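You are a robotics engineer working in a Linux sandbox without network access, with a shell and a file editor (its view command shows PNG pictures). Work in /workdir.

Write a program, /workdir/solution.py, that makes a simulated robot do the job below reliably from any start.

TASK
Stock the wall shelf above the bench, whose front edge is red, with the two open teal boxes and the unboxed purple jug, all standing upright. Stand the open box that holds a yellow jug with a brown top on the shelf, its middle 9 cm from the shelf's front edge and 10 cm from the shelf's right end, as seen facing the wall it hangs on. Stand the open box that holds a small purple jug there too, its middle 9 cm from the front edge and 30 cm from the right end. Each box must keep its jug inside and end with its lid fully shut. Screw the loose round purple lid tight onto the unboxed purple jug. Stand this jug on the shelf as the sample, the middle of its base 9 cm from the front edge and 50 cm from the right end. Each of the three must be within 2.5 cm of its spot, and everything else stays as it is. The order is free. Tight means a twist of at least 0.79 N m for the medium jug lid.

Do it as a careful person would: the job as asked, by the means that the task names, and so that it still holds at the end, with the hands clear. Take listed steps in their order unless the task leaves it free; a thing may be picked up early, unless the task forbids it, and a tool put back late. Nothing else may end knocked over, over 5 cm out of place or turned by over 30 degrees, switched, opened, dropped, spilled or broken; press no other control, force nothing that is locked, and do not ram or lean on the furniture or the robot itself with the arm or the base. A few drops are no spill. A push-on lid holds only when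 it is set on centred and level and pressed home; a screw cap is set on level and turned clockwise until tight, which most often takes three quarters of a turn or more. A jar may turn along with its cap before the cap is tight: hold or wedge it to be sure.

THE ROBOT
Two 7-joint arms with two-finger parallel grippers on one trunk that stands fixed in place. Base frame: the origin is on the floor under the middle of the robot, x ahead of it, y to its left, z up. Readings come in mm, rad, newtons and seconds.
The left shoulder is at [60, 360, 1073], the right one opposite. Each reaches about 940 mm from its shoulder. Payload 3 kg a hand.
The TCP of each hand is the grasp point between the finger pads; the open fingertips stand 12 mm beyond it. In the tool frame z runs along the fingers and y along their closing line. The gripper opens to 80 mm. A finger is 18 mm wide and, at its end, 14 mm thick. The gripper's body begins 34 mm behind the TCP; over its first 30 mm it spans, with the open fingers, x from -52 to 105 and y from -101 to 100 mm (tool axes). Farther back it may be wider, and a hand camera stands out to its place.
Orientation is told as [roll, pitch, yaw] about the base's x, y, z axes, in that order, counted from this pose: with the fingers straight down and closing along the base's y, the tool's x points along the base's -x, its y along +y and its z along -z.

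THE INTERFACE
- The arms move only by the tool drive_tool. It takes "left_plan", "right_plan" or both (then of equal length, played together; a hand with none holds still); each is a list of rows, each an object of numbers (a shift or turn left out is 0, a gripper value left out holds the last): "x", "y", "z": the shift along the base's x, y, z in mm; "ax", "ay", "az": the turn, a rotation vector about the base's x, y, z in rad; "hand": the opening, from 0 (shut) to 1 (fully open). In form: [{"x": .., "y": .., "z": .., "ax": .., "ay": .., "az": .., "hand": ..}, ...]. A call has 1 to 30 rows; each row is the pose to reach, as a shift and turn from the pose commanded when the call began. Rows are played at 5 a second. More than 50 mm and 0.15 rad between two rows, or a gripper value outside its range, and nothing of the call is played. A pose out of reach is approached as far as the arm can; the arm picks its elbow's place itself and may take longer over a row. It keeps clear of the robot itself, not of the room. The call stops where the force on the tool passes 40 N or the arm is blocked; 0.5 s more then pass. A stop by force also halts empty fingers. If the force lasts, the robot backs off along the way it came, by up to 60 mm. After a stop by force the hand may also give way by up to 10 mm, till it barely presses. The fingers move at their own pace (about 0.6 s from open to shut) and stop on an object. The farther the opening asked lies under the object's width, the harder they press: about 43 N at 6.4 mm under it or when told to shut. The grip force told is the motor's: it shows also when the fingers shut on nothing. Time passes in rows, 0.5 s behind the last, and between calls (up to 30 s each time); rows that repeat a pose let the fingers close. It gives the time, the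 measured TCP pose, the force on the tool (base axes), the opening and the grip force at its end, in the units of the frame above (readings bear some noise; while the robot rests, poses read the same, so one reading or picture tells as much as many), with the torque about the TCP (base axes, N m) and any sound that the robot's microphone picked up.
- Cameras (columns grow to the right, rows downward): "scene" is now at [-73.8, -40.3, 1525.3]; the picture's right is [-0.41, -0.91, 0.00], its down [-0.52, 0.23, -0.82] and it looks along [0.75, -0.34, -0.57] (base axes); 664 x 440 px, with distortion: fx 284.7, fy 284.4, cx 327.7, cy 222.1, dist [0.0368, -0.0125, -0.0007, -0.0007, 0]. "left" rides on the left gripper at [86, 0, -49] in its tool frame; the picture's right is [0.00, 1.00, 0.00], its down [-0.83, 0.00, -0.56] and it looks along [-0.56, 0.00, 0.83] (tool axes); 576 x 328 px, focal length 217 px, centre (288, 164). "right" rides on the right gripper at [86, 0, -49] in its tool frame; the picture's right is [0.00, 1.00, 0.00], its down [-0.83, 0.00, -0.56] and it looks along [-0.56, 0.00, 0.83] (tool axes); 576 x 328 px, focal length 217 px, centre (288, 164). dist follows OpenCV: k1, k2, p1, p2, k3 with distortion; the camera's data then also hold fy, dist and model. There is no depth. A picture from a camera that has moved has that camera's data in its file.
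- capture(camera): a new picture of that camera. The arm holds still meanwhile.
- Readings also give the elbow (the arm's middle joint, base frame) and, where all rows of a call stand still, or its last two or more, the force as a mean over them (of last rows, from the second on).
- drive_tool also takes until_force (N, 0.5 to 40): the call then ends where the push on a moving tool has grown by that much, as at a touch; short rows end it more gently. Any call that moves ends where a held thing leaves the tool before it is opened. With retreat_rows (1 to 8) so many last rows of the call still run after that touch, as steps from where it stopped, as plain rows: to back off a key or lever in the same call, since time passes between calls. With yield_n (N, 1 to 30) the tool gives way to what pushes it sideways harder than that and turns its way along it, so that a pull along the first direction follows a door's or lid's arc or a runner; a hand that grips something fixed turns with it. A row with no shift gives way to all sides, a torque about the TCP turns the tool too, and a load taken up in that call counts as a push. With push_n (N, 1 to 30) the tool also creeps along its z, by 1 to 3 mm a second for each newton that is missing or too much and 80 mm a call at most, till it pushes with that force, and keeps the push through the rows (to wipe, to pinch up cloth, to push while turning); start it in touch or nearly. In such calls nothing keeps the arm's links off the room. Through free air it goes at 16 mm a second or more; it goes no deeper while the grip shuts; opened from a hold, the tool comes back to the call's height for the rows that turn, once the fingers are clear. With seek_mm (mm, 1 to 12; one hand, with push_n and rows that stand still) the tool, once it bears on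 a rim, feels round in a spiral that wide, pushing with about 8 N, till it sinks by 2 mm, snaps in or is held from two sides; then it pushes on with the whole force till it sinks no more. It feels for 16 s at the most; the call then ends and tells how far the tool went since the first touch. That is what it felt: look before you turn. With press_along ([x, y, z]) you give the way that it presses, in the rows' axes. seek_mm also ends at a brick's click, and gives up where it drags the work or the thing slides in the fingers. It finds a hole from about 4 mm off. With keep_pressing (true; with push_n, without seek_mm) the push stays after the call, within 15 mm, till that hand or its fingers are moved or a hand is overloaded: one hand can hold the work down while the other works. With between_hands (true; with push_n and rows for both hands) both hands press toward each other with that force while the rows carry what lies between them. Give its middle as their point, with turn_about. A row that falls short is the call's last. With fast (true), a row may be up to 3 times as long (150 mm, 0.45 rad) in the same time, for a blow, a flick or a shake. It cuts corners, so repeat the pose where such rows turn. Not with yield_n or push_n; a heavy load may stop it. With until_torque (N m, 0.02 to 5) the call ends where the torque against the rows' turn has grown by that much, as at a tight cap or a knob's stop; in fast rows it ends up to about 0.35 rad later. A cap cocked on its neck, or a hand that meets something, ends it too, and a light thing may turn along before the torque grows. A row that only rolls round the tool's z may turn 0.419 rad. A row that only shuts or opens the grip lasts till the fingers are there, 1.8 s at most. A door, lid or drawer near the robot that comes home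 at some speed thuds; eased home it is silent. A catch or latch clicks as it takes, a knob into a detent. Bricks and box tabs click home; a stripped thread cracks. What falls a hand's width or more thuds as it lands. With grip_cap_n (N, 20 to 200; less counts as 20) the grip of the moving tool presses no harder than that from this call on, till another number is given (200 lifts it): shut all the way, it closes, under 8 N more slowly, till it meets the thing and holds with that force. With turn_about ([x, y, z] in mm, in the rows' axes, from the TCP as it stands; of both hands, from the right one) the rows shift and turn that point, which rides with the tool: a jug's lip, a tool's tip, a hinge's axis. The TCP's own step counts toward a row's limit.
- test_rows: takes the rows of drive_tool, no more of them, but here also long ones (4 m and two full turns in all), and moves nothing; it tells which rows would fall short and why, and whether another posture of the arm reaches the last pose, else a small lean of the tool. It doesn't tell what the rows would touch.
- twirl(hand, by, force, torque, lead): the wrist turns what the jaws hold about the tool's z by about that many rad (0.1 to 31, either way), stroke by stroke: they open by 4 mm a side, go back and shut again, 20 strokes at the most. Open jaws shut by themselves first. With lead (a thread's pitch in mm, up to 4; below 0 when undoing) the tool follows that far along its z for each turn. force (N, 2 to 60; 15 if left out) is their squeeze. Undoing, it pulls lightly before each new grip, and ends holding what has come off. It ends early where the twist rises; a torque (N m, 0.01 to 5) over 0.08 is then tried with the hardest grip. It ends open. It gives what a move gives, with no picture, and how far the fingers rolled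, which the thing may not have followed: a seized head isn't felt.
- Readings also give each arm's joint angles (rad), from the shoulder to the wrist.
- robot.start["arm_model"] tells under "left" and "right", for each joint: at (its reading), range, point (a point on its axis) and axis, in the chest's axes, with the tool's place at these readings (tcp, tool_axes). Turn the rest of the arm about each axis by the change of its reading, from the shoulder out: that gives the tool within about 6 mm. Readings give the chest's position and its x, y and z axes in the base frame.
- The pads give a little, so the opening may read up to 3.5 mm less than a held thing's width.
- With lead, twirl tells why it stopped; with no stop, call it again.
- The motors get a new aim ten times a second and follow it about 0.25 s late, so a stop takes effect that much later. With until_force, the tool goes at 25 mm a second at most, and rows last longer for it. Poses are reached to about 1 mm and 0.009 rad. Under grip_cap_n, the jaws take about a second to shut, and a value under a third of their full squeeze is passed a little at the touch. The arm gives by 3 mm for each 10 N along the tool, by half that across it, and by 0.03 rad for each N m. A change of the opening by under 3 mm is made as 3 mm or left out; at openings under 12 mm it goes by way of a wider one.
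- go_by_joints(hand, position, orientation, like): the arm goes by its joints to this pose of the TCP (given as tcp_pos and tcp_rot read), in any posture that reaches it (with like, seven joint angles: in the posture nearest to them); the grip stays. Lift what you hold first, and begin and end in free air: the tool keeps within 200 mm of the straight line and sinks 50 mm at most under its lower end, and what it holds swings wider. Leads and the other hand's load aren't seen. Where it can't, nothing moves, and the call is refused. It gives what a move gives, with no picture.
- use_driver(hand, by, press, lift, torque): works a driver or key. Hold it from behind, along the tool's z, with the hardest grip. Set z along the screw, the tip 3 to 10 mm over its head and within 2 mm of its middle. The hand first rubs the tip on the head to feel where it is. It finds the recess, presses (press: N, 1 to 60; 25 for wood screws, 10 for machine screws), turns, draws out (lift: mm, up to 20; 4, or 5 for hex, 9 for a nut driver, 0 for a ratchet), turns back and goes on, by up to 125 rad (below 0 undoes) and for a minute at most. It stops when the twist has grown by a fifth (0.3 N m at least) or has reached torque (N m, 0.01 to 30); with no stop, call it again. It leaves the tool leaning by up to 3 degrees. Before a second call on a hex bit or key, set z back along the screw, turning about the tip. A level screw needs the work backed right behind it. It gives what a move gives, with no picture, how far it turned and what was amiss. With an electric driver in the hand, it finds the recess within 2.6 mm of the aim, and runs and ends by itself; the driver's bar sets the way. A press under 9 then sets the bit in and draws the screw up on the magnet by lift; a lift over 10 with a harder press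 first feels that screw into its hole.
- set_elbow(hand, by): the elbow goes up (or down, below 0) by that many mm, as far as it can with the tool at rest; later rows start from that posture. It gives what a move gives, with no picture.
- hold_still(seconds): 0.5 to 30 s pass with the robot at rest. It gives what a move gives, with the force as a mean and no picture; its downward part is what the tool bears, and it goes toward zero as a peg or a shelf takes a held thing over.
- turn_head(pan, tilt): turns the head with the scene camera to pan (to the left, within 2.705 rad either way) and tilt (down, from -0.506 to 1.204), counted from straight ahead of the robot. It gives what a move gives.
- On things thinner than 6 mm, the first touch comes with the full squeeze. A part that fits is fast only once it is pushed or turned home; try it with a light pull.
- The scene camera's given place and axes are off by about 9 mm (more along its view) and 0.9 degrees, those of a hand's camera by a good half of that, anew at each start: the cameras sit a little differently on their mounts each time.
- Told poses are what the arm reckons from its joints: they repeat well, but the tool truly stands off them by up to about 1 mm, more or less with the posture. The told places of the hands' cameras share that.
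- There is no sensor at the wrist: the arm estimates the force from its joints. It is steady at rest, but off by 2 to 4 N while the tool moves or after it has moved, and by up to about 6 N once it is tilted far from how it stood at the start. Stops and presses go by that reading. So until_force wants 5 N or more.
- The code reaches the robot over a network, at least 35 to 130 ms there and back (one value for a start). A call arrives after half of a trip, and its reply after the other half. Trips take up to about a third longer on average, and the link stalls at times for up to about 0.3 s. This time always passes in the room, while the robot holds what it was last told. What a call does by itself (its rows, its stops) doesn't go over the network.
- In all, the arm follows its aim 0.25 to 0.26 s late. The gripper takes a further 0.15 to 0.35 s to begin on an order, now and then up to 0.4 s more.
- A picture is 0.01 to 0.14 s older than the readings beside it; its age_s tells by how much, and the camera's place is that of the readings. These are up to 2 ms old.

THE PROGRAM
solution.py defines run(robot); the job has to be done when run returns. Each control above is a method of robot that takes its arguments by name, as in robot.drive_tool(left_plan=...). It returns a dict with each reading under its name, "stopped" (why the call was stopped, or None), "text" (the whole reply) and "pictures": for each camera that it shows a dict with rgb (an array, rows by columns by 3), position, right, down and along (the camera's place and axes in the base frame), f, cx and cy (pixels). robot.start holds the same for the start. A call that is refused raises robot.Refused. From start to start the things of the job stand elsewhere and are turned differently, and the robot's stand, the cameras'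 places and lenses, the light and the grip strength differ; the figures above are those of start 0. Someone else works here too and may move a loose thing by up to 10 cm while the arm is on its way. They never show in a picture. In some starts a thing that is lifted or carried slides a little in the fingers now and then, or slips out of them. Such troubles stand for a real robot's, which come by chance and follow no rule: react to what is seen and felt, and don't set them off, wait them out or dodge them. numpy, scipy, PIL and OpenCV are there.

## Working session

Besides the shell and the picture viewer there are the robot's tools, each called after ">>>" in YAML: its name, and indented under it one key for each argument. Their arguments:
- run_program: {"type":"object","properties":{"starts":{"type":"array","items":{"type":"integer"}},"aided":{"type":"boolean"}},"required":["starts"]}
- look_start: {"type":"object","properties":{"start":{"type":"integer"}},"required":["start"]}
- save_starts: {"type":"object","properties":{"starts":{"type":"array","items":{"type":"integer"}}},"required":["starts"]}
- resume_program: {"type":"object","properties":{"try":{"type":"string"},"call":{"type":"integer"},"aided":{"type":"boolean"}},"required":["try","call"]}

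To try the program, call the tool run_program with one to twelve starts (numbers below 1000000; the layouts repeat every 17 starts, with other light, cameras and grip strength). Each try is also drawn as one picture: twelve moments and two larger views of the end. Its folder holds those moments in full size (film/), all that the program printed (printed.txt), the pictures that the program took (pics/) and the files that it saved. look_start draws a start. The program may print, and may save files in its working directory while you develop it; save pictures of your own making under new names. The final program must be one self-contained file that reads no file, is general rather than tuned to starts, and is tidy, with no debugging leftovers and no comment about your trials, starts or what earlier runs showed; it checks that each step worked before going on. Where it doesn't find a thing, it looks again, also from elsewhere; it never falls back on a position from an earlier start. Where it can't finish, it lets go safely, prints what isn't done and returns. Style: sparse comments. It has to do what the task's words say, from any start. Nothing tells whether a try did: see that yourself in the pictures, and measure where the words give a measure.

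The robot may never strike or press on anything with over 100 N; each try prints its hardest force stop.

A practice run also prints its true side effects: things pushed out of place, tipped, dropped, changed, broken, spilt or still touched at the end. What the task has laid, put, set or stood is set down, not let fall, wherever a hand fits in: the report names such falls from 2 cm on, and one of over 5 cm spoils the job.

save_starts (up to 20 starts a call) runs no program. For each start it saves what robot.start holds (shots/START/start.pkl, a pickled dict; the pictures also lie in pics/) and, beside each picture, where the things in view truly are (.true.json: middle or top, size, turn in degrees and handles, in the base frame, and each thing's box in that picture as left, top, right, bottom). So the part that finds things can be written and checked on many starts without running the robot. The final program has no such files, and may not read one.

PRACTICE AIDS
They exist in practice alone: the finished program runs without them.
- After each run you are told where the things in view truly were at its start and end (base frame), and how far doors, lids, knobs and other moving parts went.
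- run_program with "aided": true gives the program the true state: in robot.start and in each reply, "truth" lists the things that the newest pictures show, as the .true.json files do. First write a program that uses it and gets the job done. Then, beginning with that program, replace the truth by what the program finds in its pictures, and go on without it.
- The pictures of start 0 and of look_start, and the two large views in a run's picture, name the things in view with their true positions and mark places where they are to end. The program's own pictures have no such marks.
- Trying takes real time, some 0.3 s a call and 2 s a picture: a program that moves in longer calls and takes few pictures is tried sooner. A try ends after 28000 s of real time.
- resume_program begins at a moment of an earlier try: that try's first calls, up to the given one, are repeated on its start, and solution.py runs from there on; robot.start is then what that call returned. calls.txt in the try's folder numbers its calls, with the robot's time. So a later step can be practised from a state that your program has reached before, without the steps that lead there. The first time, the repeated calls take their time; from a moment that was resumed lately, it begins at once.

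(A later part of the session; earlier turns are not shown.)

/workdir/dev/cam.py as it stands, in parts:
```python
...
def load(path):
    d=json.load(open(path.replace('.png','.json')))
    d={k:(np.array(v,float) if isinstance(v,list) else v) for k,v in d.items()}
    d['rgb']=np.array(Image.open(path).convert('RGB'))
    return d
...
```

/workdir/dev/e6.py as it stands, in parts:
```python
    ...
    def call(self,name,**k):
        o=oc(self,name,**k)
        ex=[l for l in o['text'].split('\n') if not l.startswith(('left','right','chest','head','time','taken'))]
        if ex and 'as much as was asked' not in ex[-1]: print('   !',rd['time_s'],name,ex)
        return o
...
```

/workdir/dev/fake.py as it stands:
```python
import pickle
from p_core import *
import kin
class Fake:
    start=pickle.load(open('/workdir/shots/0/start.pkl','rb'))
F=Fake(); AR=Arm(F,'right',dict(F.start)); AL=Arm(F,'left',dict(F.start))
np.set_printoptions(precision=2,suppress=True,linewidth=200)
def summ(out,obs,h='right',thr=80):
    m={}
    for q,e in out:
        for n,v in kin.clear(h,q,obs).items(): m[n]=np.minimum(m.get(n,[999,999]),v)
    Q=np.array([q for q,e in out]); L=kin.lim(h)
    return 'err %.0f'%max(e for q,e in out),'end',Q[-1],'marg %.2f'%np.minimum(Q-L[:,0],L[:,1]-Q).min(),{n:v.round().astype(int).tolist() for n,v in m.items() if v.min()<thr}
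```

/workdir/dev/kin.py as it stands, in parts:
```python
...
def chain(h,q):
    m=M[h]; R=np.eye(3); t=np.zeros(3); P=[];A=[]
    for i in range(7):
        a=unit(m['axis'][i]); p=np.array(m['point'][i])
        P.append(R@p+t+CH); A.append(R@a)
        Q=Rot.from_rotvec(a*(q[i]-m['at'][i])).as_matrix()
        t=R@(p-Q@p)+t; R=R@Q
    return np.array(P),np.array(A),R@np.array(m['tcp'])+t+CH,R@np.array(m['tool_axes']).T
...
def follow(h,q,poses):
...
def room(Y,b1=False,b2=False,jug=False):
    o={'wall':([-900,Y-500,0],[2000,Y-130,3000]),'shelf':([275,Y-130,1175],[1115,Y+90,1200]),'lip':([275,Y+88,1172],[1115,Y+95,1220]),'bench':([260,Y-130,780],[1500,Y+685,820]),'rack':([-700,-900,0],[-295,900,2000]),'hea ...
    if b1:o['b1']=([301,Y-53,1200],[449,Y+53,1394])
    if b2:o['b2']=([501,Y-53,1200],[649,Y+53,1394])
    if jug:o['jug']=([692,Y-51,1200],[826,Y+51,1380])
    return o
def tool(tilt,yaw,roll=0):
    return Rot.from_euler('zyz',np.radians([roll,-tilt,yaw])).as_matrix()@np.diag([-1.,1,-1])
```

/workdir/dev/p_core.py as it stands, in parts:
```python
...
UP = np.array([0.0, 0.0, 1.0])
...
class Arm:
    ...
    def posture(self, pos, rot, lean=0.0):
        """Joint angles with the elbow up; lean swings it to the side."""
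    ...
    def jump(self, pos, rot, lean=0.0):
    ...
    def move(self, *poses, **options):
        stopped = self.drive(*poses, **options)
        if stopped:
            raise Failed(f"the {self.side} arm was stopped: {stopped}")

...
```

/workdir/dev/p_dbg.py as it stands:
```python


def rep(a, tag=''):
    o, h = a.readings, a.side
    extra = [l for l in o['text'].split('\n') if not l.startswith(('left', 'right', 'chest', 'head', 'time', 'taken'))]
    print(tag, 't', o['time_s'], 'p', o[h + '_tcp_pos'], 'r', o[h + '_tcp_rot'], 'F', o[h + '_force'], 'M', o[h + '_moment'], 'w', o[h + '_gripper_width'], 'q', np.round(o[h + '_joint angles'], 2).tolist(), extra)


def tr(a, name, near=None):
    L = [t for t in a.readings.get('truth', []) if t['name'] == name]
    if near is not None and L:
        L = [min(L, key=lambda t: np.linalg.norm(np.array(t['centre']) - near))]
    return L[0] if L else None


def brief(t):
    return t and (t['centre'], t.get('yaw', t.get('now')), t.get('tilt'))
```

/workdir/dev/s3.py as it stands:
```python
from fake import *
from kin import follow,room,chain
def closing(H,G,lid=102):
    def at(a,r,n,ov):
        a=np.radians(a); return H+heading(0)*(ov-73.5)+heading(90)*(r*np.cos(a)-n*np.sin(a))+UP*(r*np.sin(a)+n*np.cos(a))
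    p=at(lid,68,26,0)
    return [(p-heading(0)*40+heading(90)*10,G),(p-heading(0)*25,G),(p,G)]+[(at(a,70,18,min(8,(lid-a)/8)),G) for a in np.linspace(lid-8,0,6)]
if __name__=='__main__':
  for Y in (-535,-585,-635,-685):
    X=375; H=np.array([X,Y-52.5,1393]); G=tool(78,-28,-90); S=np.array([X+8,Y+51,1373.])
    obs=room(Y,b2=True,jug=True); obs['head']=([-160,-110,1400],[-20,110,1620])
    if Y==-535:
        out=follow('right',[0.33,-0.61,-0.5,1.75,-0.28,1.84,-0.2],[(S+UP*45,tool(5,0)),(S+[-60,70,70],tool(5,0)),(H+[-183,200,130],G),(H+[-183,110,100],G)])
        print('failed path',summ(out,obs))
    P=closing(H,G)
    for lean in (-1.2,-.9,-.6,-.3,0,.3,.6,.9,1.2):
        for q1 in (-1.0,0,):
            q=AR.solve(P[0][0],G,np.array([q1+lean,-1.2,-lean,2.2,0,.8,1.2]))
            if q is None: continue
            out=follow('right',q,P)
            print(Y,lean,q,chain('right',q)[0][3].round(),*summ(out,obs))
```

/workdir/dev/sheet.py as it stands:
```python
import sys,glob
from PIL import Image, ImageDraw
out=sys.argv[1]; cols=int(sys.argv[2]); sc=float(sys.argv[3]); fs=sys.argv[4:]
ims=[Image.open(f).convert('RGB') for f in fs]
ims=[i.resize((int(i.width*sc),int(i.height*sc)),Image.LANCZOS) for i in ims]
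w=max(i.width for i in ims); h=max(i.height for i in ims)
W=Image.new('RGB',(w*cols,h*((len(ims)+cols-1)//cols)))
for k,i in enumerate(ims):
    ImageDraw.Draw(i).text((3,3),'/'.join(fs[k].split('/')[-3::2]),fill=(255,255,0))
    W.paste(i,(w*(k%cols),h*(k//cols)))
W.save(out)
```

```bash
cd /workdir/dev; cat > s6.py <<'E'
from fake import *
from kin import follow,room,chain
from s3 import closing
def sh(out,obs):
    s=summ(out,obs,thr=70); s[4].pop('trunk',0); 
    if s[4].get('wall',[0,0])[0]>45: s[4].pop('wall')
    return s[0],s[2],s[3],s[4]
for X,bx,tilt in ((375,420,5),(575,680,11.5)):
  for Y in (-535,-685):
   for lean in (0.5,1.0,1.4,1.8):
    by=Y+335; H=np.array([X,Y-52.5,1393]); G=tool(78,-28,-90); S=np.array([X+8,Y+51,1373.]); T=tool(tilt,0)
    obs=room(Y,jug=True,b2=X<400); 
    q=AR.posture(np.array([bx-30,by,1200.]),tool(0,0),lean)
    if q is None: print(X,Y,lean,None); continue
    out=follow('right',q,[([bx+8,by+51,1100],T),([bx+8,by+51,993],T),([bx+8,by+51,1300],T),([X+8,Y+310,1413],T),(S+UP*40,T),(S+UP*12,T),(S+[0,-58,12],T),(S,T),(S+UP*45,T),(S+[-20,120,60],T)])
    o2=follow('right',out[-1][0],[(H+[-140,170,110],G)]+closing(H,G))
    print(X,Y,lean,q,chain('right',q)[0][3].round(),'carry',*sh(out,obs),'\n        close',*sh(o2,room(Y)))
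E
python3 s6.py 2>&1 | cut -c1-260
```

```text
375 -535 0.5 [ 0.96 -0.67 -0.37  2.31 -0.23  1.46  0.68] [   7. -488. 1369.] carry err 0 [ 0.92 -0.71 -0.41  1.66 -0.35  2.05  0.42] marg 0.41 {'wall': [11, 22]} 
        close err 0 [-0.14 -1.4  -0.27  2.7  -0.75  0.52  2.05] marg 0.03 {'wall': [32, 13], 'rack': [-60, 401]}
375 -535 1.0 [ 1.37 -0.82 -0.64  2.29 -0.45  1.56  0.91] [  71. -551. 1338.] carry err 0 [ 1.34 -0.85 -0.49  1.63 -0.54  2.17  0.66] marg 0.44 {'wall': [-73, 22]} 
        close err 1 [-0.14 -1.4  -0.27  2.7  -0.75  0.52  2.05] marg 0.03 {'wall': [-49, 13], 'rack': [-60, 401]}
375 -535 1.4 None
375 -535 1.8 None
375 -685 0.5 [ 0.53 -0.79 -0.34  2.39 -0.24  1.51  0.29] [ -72. -469. 1351.] carry err 0 [ 0.52 -0.63 -0.51  1.59 -0.33  2.01 -0.07] marg 0.26 {} 
        close err 0 [-0.3  -1.09 -0.47  2.59 -0.19  0.24  1.35] marg 0.41 {'rack': [-33, 401]}
375 -685 1.0 [ 0.93 -0.93 -0.58  2.37 -0.46  1.61  0.53] [ -32. -557. 1317.] carry err 0 [ 0.96 -0.81 -0.59  1.55 -0.55  2.14  0.17] marg 0.29 {} 
        close err 0 [ 0.08 -1.3  -0.67  2.5  -1.04  0.48  1.94] marg 0.14 {'rack': [-55, 401]}
375 -685 1.4 None
375 -685 1.8 None
575 -535 0.5 [ 0.72  0.18 -0.5   1.53  0.09  1.45  0.21] [ 183. -306. 1371.] carry err 0 [ 0.74 -0.12 -0.66  1.27 -0.09  1.77  0.05] marg 1.05 {} 
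        close err 0 [-0.56 -0.7   0.12  2.45 -0.39  0.03  2.05] marg 0.03 {'rack': [46, 601]}
575 -535 1.0 [ 1.12  0.27 -0.99  1.53  0.22  1.47  0.12] [ 178. -276. 1366.] carry err 0 [ 1.21 -0.21 -1.    1.27 -0.22  1.78  0.13] marg 1.04 {} 
        close err 0 [-0.56 -0.7   0.12  2.45 -0.39  0.03  2.05] marg 0.03 {'rack': [45, 601]}
575 -535 1.4 [ 1.31  0.41 -1.29  1.52  0.39  1.51  0.02] [ 175. -239. 1354.] carry err 0 [ 1.86  0.23 -2.11  1.27  0.25  1.79 -0.16] marg 0.66 {} 
        close err 0 [ 1.72  1.08 -2.39  2.32  1.5   0.54  0.72] marg 0.20 {'head': [24, 453]}
575 -535 1.8 [ 2.38 -0.38 -1.89  1.52 -0.36  1.5   0.49] [ 217. -400. 1357.] carry err 0 [ 1.88  0.22 -2.12  1.27  0.24  1.78 -0.16] marg 0.14 {'shelf': [29, 161], 'lip': [10, 156]} 
        close err 0 [ 1.73  1.08 -2.39  2.32  1.49  0.53  0.72] marg 0.20 {'head': [23, 453]}
575 -685 0.5 [ 0.49  0.1  -0.5   1.63  0.05  1.43 -0.02] [ 170. -346. 1380.] carry err 0 [ 0.56 -0.   -0.88  1.16  0.06  1.79 -0.3 ] marg 0.69 {} 
        close err 0 [-0.23 -0.49 -0.34  2.3  -0.16 -0.05  1.57] marg 0.38 {'rack': [70, 601]}
575 -685 1.0 [ 0.94  0.16 -1.    1.62  0.13  1.43 -0.07] [ 171. -326. 1378.] carry err 0 [ 1.21 -0.04 -1.49  1.16  0.02  1.79 -0.28] marg 0.68 {} 
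        close err 0 [-0.15 -0.5  -0.46  2.28 -0.52 -0.03  1.86] marg 0.15 {'rack': [60, 601]}
575 -685 1.4 [ 1.19  0.28 -1.33  1.62  0.28  1.46 -0.17] [ 175. -291. 1371.] carry err 0 [ 1.36 -0.2  -1.44  1.16 -0.19  1.8  -0.16] marg 0.69 {'lip': [64, 156]} 
        close err 0 [-0.14 -0.51 -0.47  2.27 -0.55 -0.03  1.89] marg 0.13 {'rack': [59, 601]}
575 -685 1.8 [ 2.02 -0.26 -1.85  1.62 -0.25  1.45  0.18] [ 176. -418. 1373.] carry err 0 [ 1.48  0.01 -1.81  1.16  0.08  1.79 -0.31] marg 0.59 {} 
        close err 0 [ 1.39  0.84 -2.34  2.15  1.71  0.67  0.38] marg 0.21 {}
```

```bash
cd /workdir/dev; sed -i 's/for lean in (0.5,1.0,1.4,1.8)/for lean in (-0.5,-0.9,-1.3)/' s6.py; python3 s6.py 2>&1 | cut -c1-200
```

```text
375 -535 -0.5 [-0.06 -0.67  0.37  2.31  0.23  1.46  0.22] [ -73. -322. 1369.] carry err 0 [-0.16 -0.59  0.07  1.68  0.05  1.96 -0.07] marg 0.41 {} 
        close err 0 [-0.8  -1.36  0.14  2.71  0.68  0.49  1.03] marg 0.19 {'rack': [20, 401], 'head': [26, 294]}
375 -535 -0.9 [-0.4  -0.78  0.6   2.3   0.41  1.53  0.04] [ -83. -250. 1345.] carry err 0 [-0.5  -0.62  0.23  1.67  0.18  1.98 -0.23] marg 0.43 {'head': [28, 344]} 
        close err 0 [-1.09 -1.4   0.24  2.67  1.04  0.7   0.79] marg 0.17 {'head': [-7, 294]}
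375 -535 -1.3 [-0.64 -0.92  0.72  2.28  0.55  1.63 -0.11] [ -79. -190. 1314.] carry err 0 [-0.74 -0.66  0.34  1.67  0.27  2.01 -0.34] marg 0.47 {'head': [-14, 344]} 
        close err 0 [-1.32 -1.45  0.27  2.64  1.22  0.89  0.69] marg 0.16 {'head': [-4, 294]}
375 -685 -0.5 [-0.47 -0.79  0.34  2.39  0.24  1.51 -0.23] [ -78. -259. 1351.] carry err 0 [-0.55 -0.48  0.03  1.6   0.06  1.94 -0.5 ] marg 0.26 {'head': [63, 410]} 
        close err 0 [-0.99 -0.95  0.02  2.49  1.12  0.54  0.43] marg 0.51 {'head': [-7, 418]}
375 -685 -0.9 [-0.8  -0.9   0.54  2.37  0.42  1.59 -0.43] [ -52. -184. 1325.] carry err 0 [-0.92 -0.51  0.23  1.6   0.18  1.96 -0.63] marg 0.30 {'head': [-8, 410]} 
        close err 0 [-1.36 -0.98  0.19  2.46  1.36  0.8   0.32] marg 0.51 {'head': [-13, 418]}
375 -685 -1.3 None
575 -535 -0.5 [-0.19  0.18  0.5   1.53 -0.09  1.45  0.32] [ 193. -345. 1371.] carry err 0 [-0.36 -0.1   0.31  1.27  0.04  1.76 -0.03] marg 1.04 {'lip': [61, 156]} 
        close err 0 [-0.82 -0.75  0.47  2.42  0.7   0.06  1.19] marg 0.62 {'head': [-10, 453]}
575 -535 -0.9 [-0.52  0.24  0.9   1.53 -0.19  1.46  0.39] [ 201. -366. 1368.] carry err 0 [-0.78 -0.13  0.67  1.27  0.1   1.77 -0.07] marg 1.04 {'shelf': [56, 161], 'lip': [35, 156]} 
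        close err 0 [-1.08 -0.85  0.65  2.35  1.18  0.23  0.85] marg 0.51 {'head': [-16, 453]}
575 -535 -1.3 [-0.75  0.37  1.23  1.52 -0.35  1.5   0.49] [ 215. -398. 1358.] carry err 0 [-1.22 -0.21  1.    1.27  0.22  1.78 -0.15] marg 1.03 {'shelf': [31, 161], 'lip': [11, 156]} 
        close err 0 [-1.4  -1.06  0.75  2.32  1.48  0.51  0.73] marg 0.39 {'head': [19, 453]}
575 -685 -0.5 [-0.46  0.1   0.5   1.63 -0.05  1.43  0.05] [ 171. -370. 1380.] carry err 0 [-0.65 -0.    0.33  1.16  0.07  1.79 -0.3 ] marg 0.71 {} 
        close err 0 [-0.8  -0.47  0.27  2.18  1.16  0.11  0.51] marg 0.68 {'head': [12, 542]}
575 -685 -0.9 [-0.82  0.14  0.9   1.63 -0.11  1.43  0.09] [ 171. -385. 1379.] carry err 0 [-1.13 -0.    0.8   1.16  0.07  1.79 -0.31] marg 0.71 {} 
        close err 0 [-1.39 -0.62  0.66  2.14  1.52  0.39  0.37] marg 0.74 {'head': [55, 542]}
575 -685 -1.3 [-1.11  0.24  1.27  1.62 -0.23  1.45  0.18] [ 175. -415. 1374.] carry err 0 [-1.63 -0.01  1.3   1.16  0.07  1.79 -0.31] marg 0.70 {} 
        close err 0 [-1.75 -0.83  0.8   2.15  1.7   0.67  0.38] marg 0.62 {}
```

```bash
cd /workdir; cat > dev/e7.py <<'E'


def run(robot):
    rd=dict(robot.start); R=Arm(robot,'right',rd); L=Arm(robot,'left',rd)
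    R.call('turn_head',pan=0,tilt=0.3)
    for p,G in (([330,-200,1400.],tool(10,-30)),([380,-450,1420.],tool(10,10))):
        R.jump(np.array(p),G); R.call('capture',camera='right')
    R.call('turn_head',pan=1.5,tilt=0.3); R.call('capture',camera='right')
    R.move((R.pos,tool(-35,-30))); R.call('capture',camera='right')
    R.call('turn_head',pan=0,tilt=0.3); R.call('capture',camera='right')
    R.move((np.array([400,-200,1420.]),tool(-35,-20))); R.call('capture',camera='right')
    R.call('turn_head',pan=1.5,tilt=0.3); R.call('capture',camera='right')
E
cd dev; python3 - <<'E'
from fake import *
for y in (180,150,120):
  G=tool(40,y,0); print(G@np.array([-.56,0,.83]), AR.posture(np.array([350,-250,1400.]),G))
  G=tool(40,y,180); print(G@np.array([-.56,0,.83]), AR.posture(np.array([350,-250,1400.]),G))
E
```

```text
[-0.96  0.   -0.28] [ 0.22 -0.14 -0.01  1.34  0.26  2.61 -2.75]
[-0.1 -0.  -1. ] [ 0.22 -0.14 -0.01  1.34  0.26  2.61  0.39]
[-0.83  0.48 -0.28] [ 0.08 -0.28 -0.04  1.54  0.53  2.42 -2.27]
[-0.09  0.05 -1.  ] [ 0.08 -0.28 -0.04  1.54  0.53  2.42  0.87]
[-0.48  0.83 -0.28] [ 0.02 -0.48 -0.07  1.78  0.66  2.15 -1.85]
[-0.05  0.09 -1.  ] [ 0.02 -0.48 -0.07  1.78  0.66  2.15  1.29]
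```

```bash
cd /workdir; cat > dev/e7.py <<'E'


def run(robot):
    rd=dict(robot.start); R=Arm(robot,'right',rd); L=Arm(robot,'left',rd)
    L.jump(np.array([330,380,1250.]),tool(0,-10))
    R.jump(np.array([380,-250,1400.]),tool(0,80))
    for p,G in (([330,-250,1400.],tool(50,140)),([350,-50,1400.],tool(45,160))):
        R.jump(np.array(p),G)
        for pan in (-0.4,1.5):
            R.call('turn_head',pan=pan,tilt=0.6); R.call('capture',camera='right')
E
cat dev/p_core.py dev/p_dbg.py dev/e7.py > solution.py
```

```text
(no output)
```

>>> run_program:
  starts: [0]
  aided: true

```text
start 0: the program ran to its end; ended at 17 s after 12 calls; force stops 0; side effects: none; picture: runs/011_start0/film.png
truly, at the start (base frame, mm): small jug box middle [680.0, -200.0, 916.0], turned 180.0 degrees; display shelf top [695.0, -555.0, 1200.0], turned 90.0 degrees; small jug box lid middle [680.0, -288.0, 1053.0], turned to 133.7 degrees (shut 0.0, open 170.0); small jug box middle [420.0, -200.0, 916.0], turned 180.0 degrees; small jug box lid middle [420.0, -288.0, 1053.0], turned to 133.7 degrees (shut 0.0, open 170.0); medium vacuum jug middle [612.0, -34.0, 907.0], turned -180.0 degrees
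truly, at the end (base frame, mm): small jug box middle [680.0, -200.0, 916.0], turned 180.0 degrees; display shelf top [695.0, -555.0, 1200.0], turned 90.0 degrees; small jug box lid middle [680.0, -288.0, 1053.0], turned to 133.7 degrees (shut 0.0, open 170.0); small jug box middle [420.0, -200.0, 916.0], turned 180.0 degrees; small jug box lid middle [420.0, -288.0, 1053.0], turned to 133.7 degrees (shut 0.0, open 170.0); medium vacuum jug middle [612.0, -34.0, 907.0], turned -180.0 degrees
truly, parts that move: small jug box lid turns from 0 (shut) to 170 (open) degrees: 133.7 at the start, 133.7 to 133.7 on the way, 133.7 at the end; small jug box lid turns from 0 (shut) to 170 (open) degrees: 133.7 at the start, 133.7 to 133.7 on the way, 133.7 at the end
```

```bash
cd /workdir; python3 dev/sheet.py /tmp/a.png 2 1 $(ls runs/011_start0/pics/*right.png | tail -4)
```

```text
(no output)
```

View /tmp/a.png

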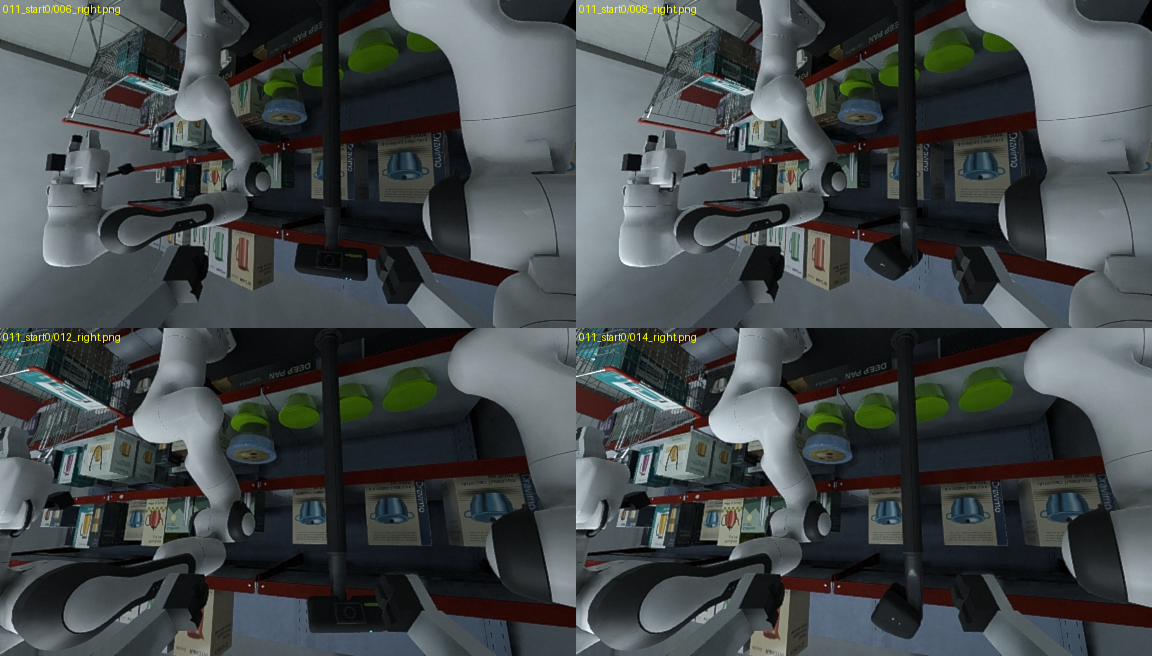

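```bash
cd /workdir; sed -i "s/'head':(\[-280,-110,1430\],\[-60,110,1620\])/'head':([-230,-130,1490],[-65,90,1620]),'post':([-205,-25,700],[-155,25,1500])/" dev/kin.py; P=runs/008_start0/pics; python3 dev/sheet.py /tmp/a.png 3 0.85 $P/003_right.png $P/006_right.png $P/011_right.png $P/015_right.png $P/018_right.png $P/020_right.png $P/023_right.png $P/025_right.png $P/038_right.png $P/047_right.png $P/066_right.png $P/139_right.png
```

```text
(no output)
```

View /tmp/a.png

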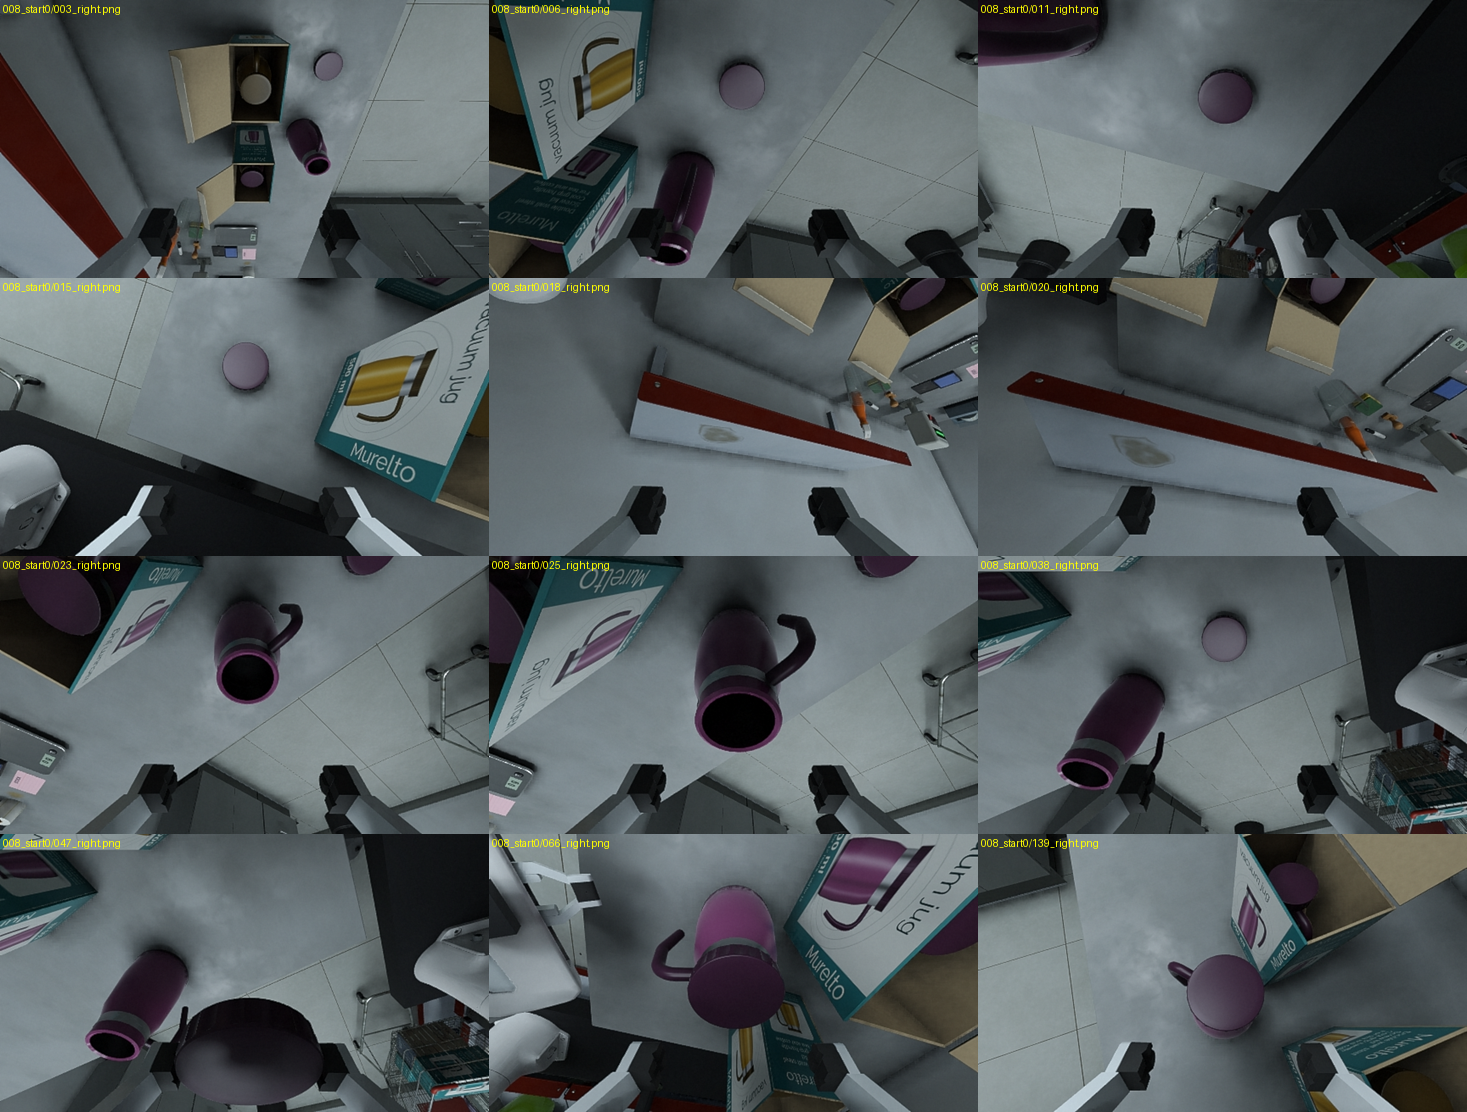

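```bash
cd /workdir; P=runs/008_start0/pics; Q=runs/009_start0/pics; python3 dev/sheet.py /tmp/a.png 3 0.85 $P/148_right.png $P/153_right.png $P/157_right.png $P/159_right.png $P/163_right.png $P/168_right.png $Q/179_right.png $Q/193_right.png $P/145_right.png; python3 - <<'E'
import pickle
for s in range(17):
    d=pickle.load(open(f'shots/{s}/start.pkl','rb')); print(s,d['right_tcp_pos'],d['right_tcp_rot'],d['left_tcp_pos'],d['head pan, tilt'])
E
```

```text
0 [259.7, -317.4, 1492.3] [0.0, 0.002, 0.002] [335.7, 6.4, 1405.9] [-0.421, 0.604]
1 [271.8, -307.9, 1494.4] [0.0, 0.0, 0.0] [335.8, -9.1, 1406.6] [-0.621, 0.637]
2 [263.3, -315.4, 1523.8] [0.0, 0.0, 0.0] [333.7, -38.6, 1406.3] [-0.675, 0.614]
3 [271.3, -401.9, 1434.1] [0.0, 0.0, 0.0] [333.9, -33.2, 1406.7] [-0.688, 0.593]
4 [269.8, -309.0, 1491.9] [0.0, 0.0, 0.0] [335.9, -10.3, 1405.7] [-0.529, 0.545]
5 [253.2, -322.7, 1509.8] [0.0, 0.0, 0.0] [330.0, -61.5, 1406.5] [-0.567, 0.541]
6 [323.5, -361.7, 1475.1] [0.0, 0.0, 0.002] [331.4, -54.4, 1406.3] [-0.599, 0.567]
7 [244.7, -328.8, 1497.4] [0.002, -0.002, 0.002] [332.3, -45.7, 1406.2] [-0.543, 0.679]
8 [190.2, -276.8, 1525.3] [0.0, -0.002, 0.0] [334.4, -32.2, 1406.8] [-0.475, 0.637]
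9 [253.4, -322.9, 1501.7] [0.0, 0.0, 0.0] [334.4, -30.1, 1406.6] [-0.585, 0.67]
10 [305.8, -375.8, 1477.6] [0.0, -0.001, 0.0] [333.5, -42.2, 1406.3] [-0.569, 0.599]
11 [370.2, -480.6, 1446.7] [0.0, 0.002, -0.002] [336.3, -4.2, 1407.0] [-0.553, 0.597]
12 [286.3, -293.9, 1512.4] [0.0, 0.0, 0.0] [334.9, -25.0, 1406.2] [-0.422, 0.604]
13 [259.0, -318.6, 1512.8] [0.0, 0.0, 0.0] [335.2, -6.5, 1406.3] [-0.571, 0.553]
14 [270.7, -402.3, 1435.9] [0.0, 0.0, 0.002] [335.9, -14.2, 1405.8] [-0.483, 0.555]
15 [193.5, -274.8, 1525.2] [0.0, -0.002, 0.0] [335.0, -24.3, 1406.2] [-0.654, 0.581]
16 [409.2, -375.7, 1449.8] [0.0, 0.0, 0.002] [335.8, 13.1, 1406.5] [-0.6, 0.639]
```

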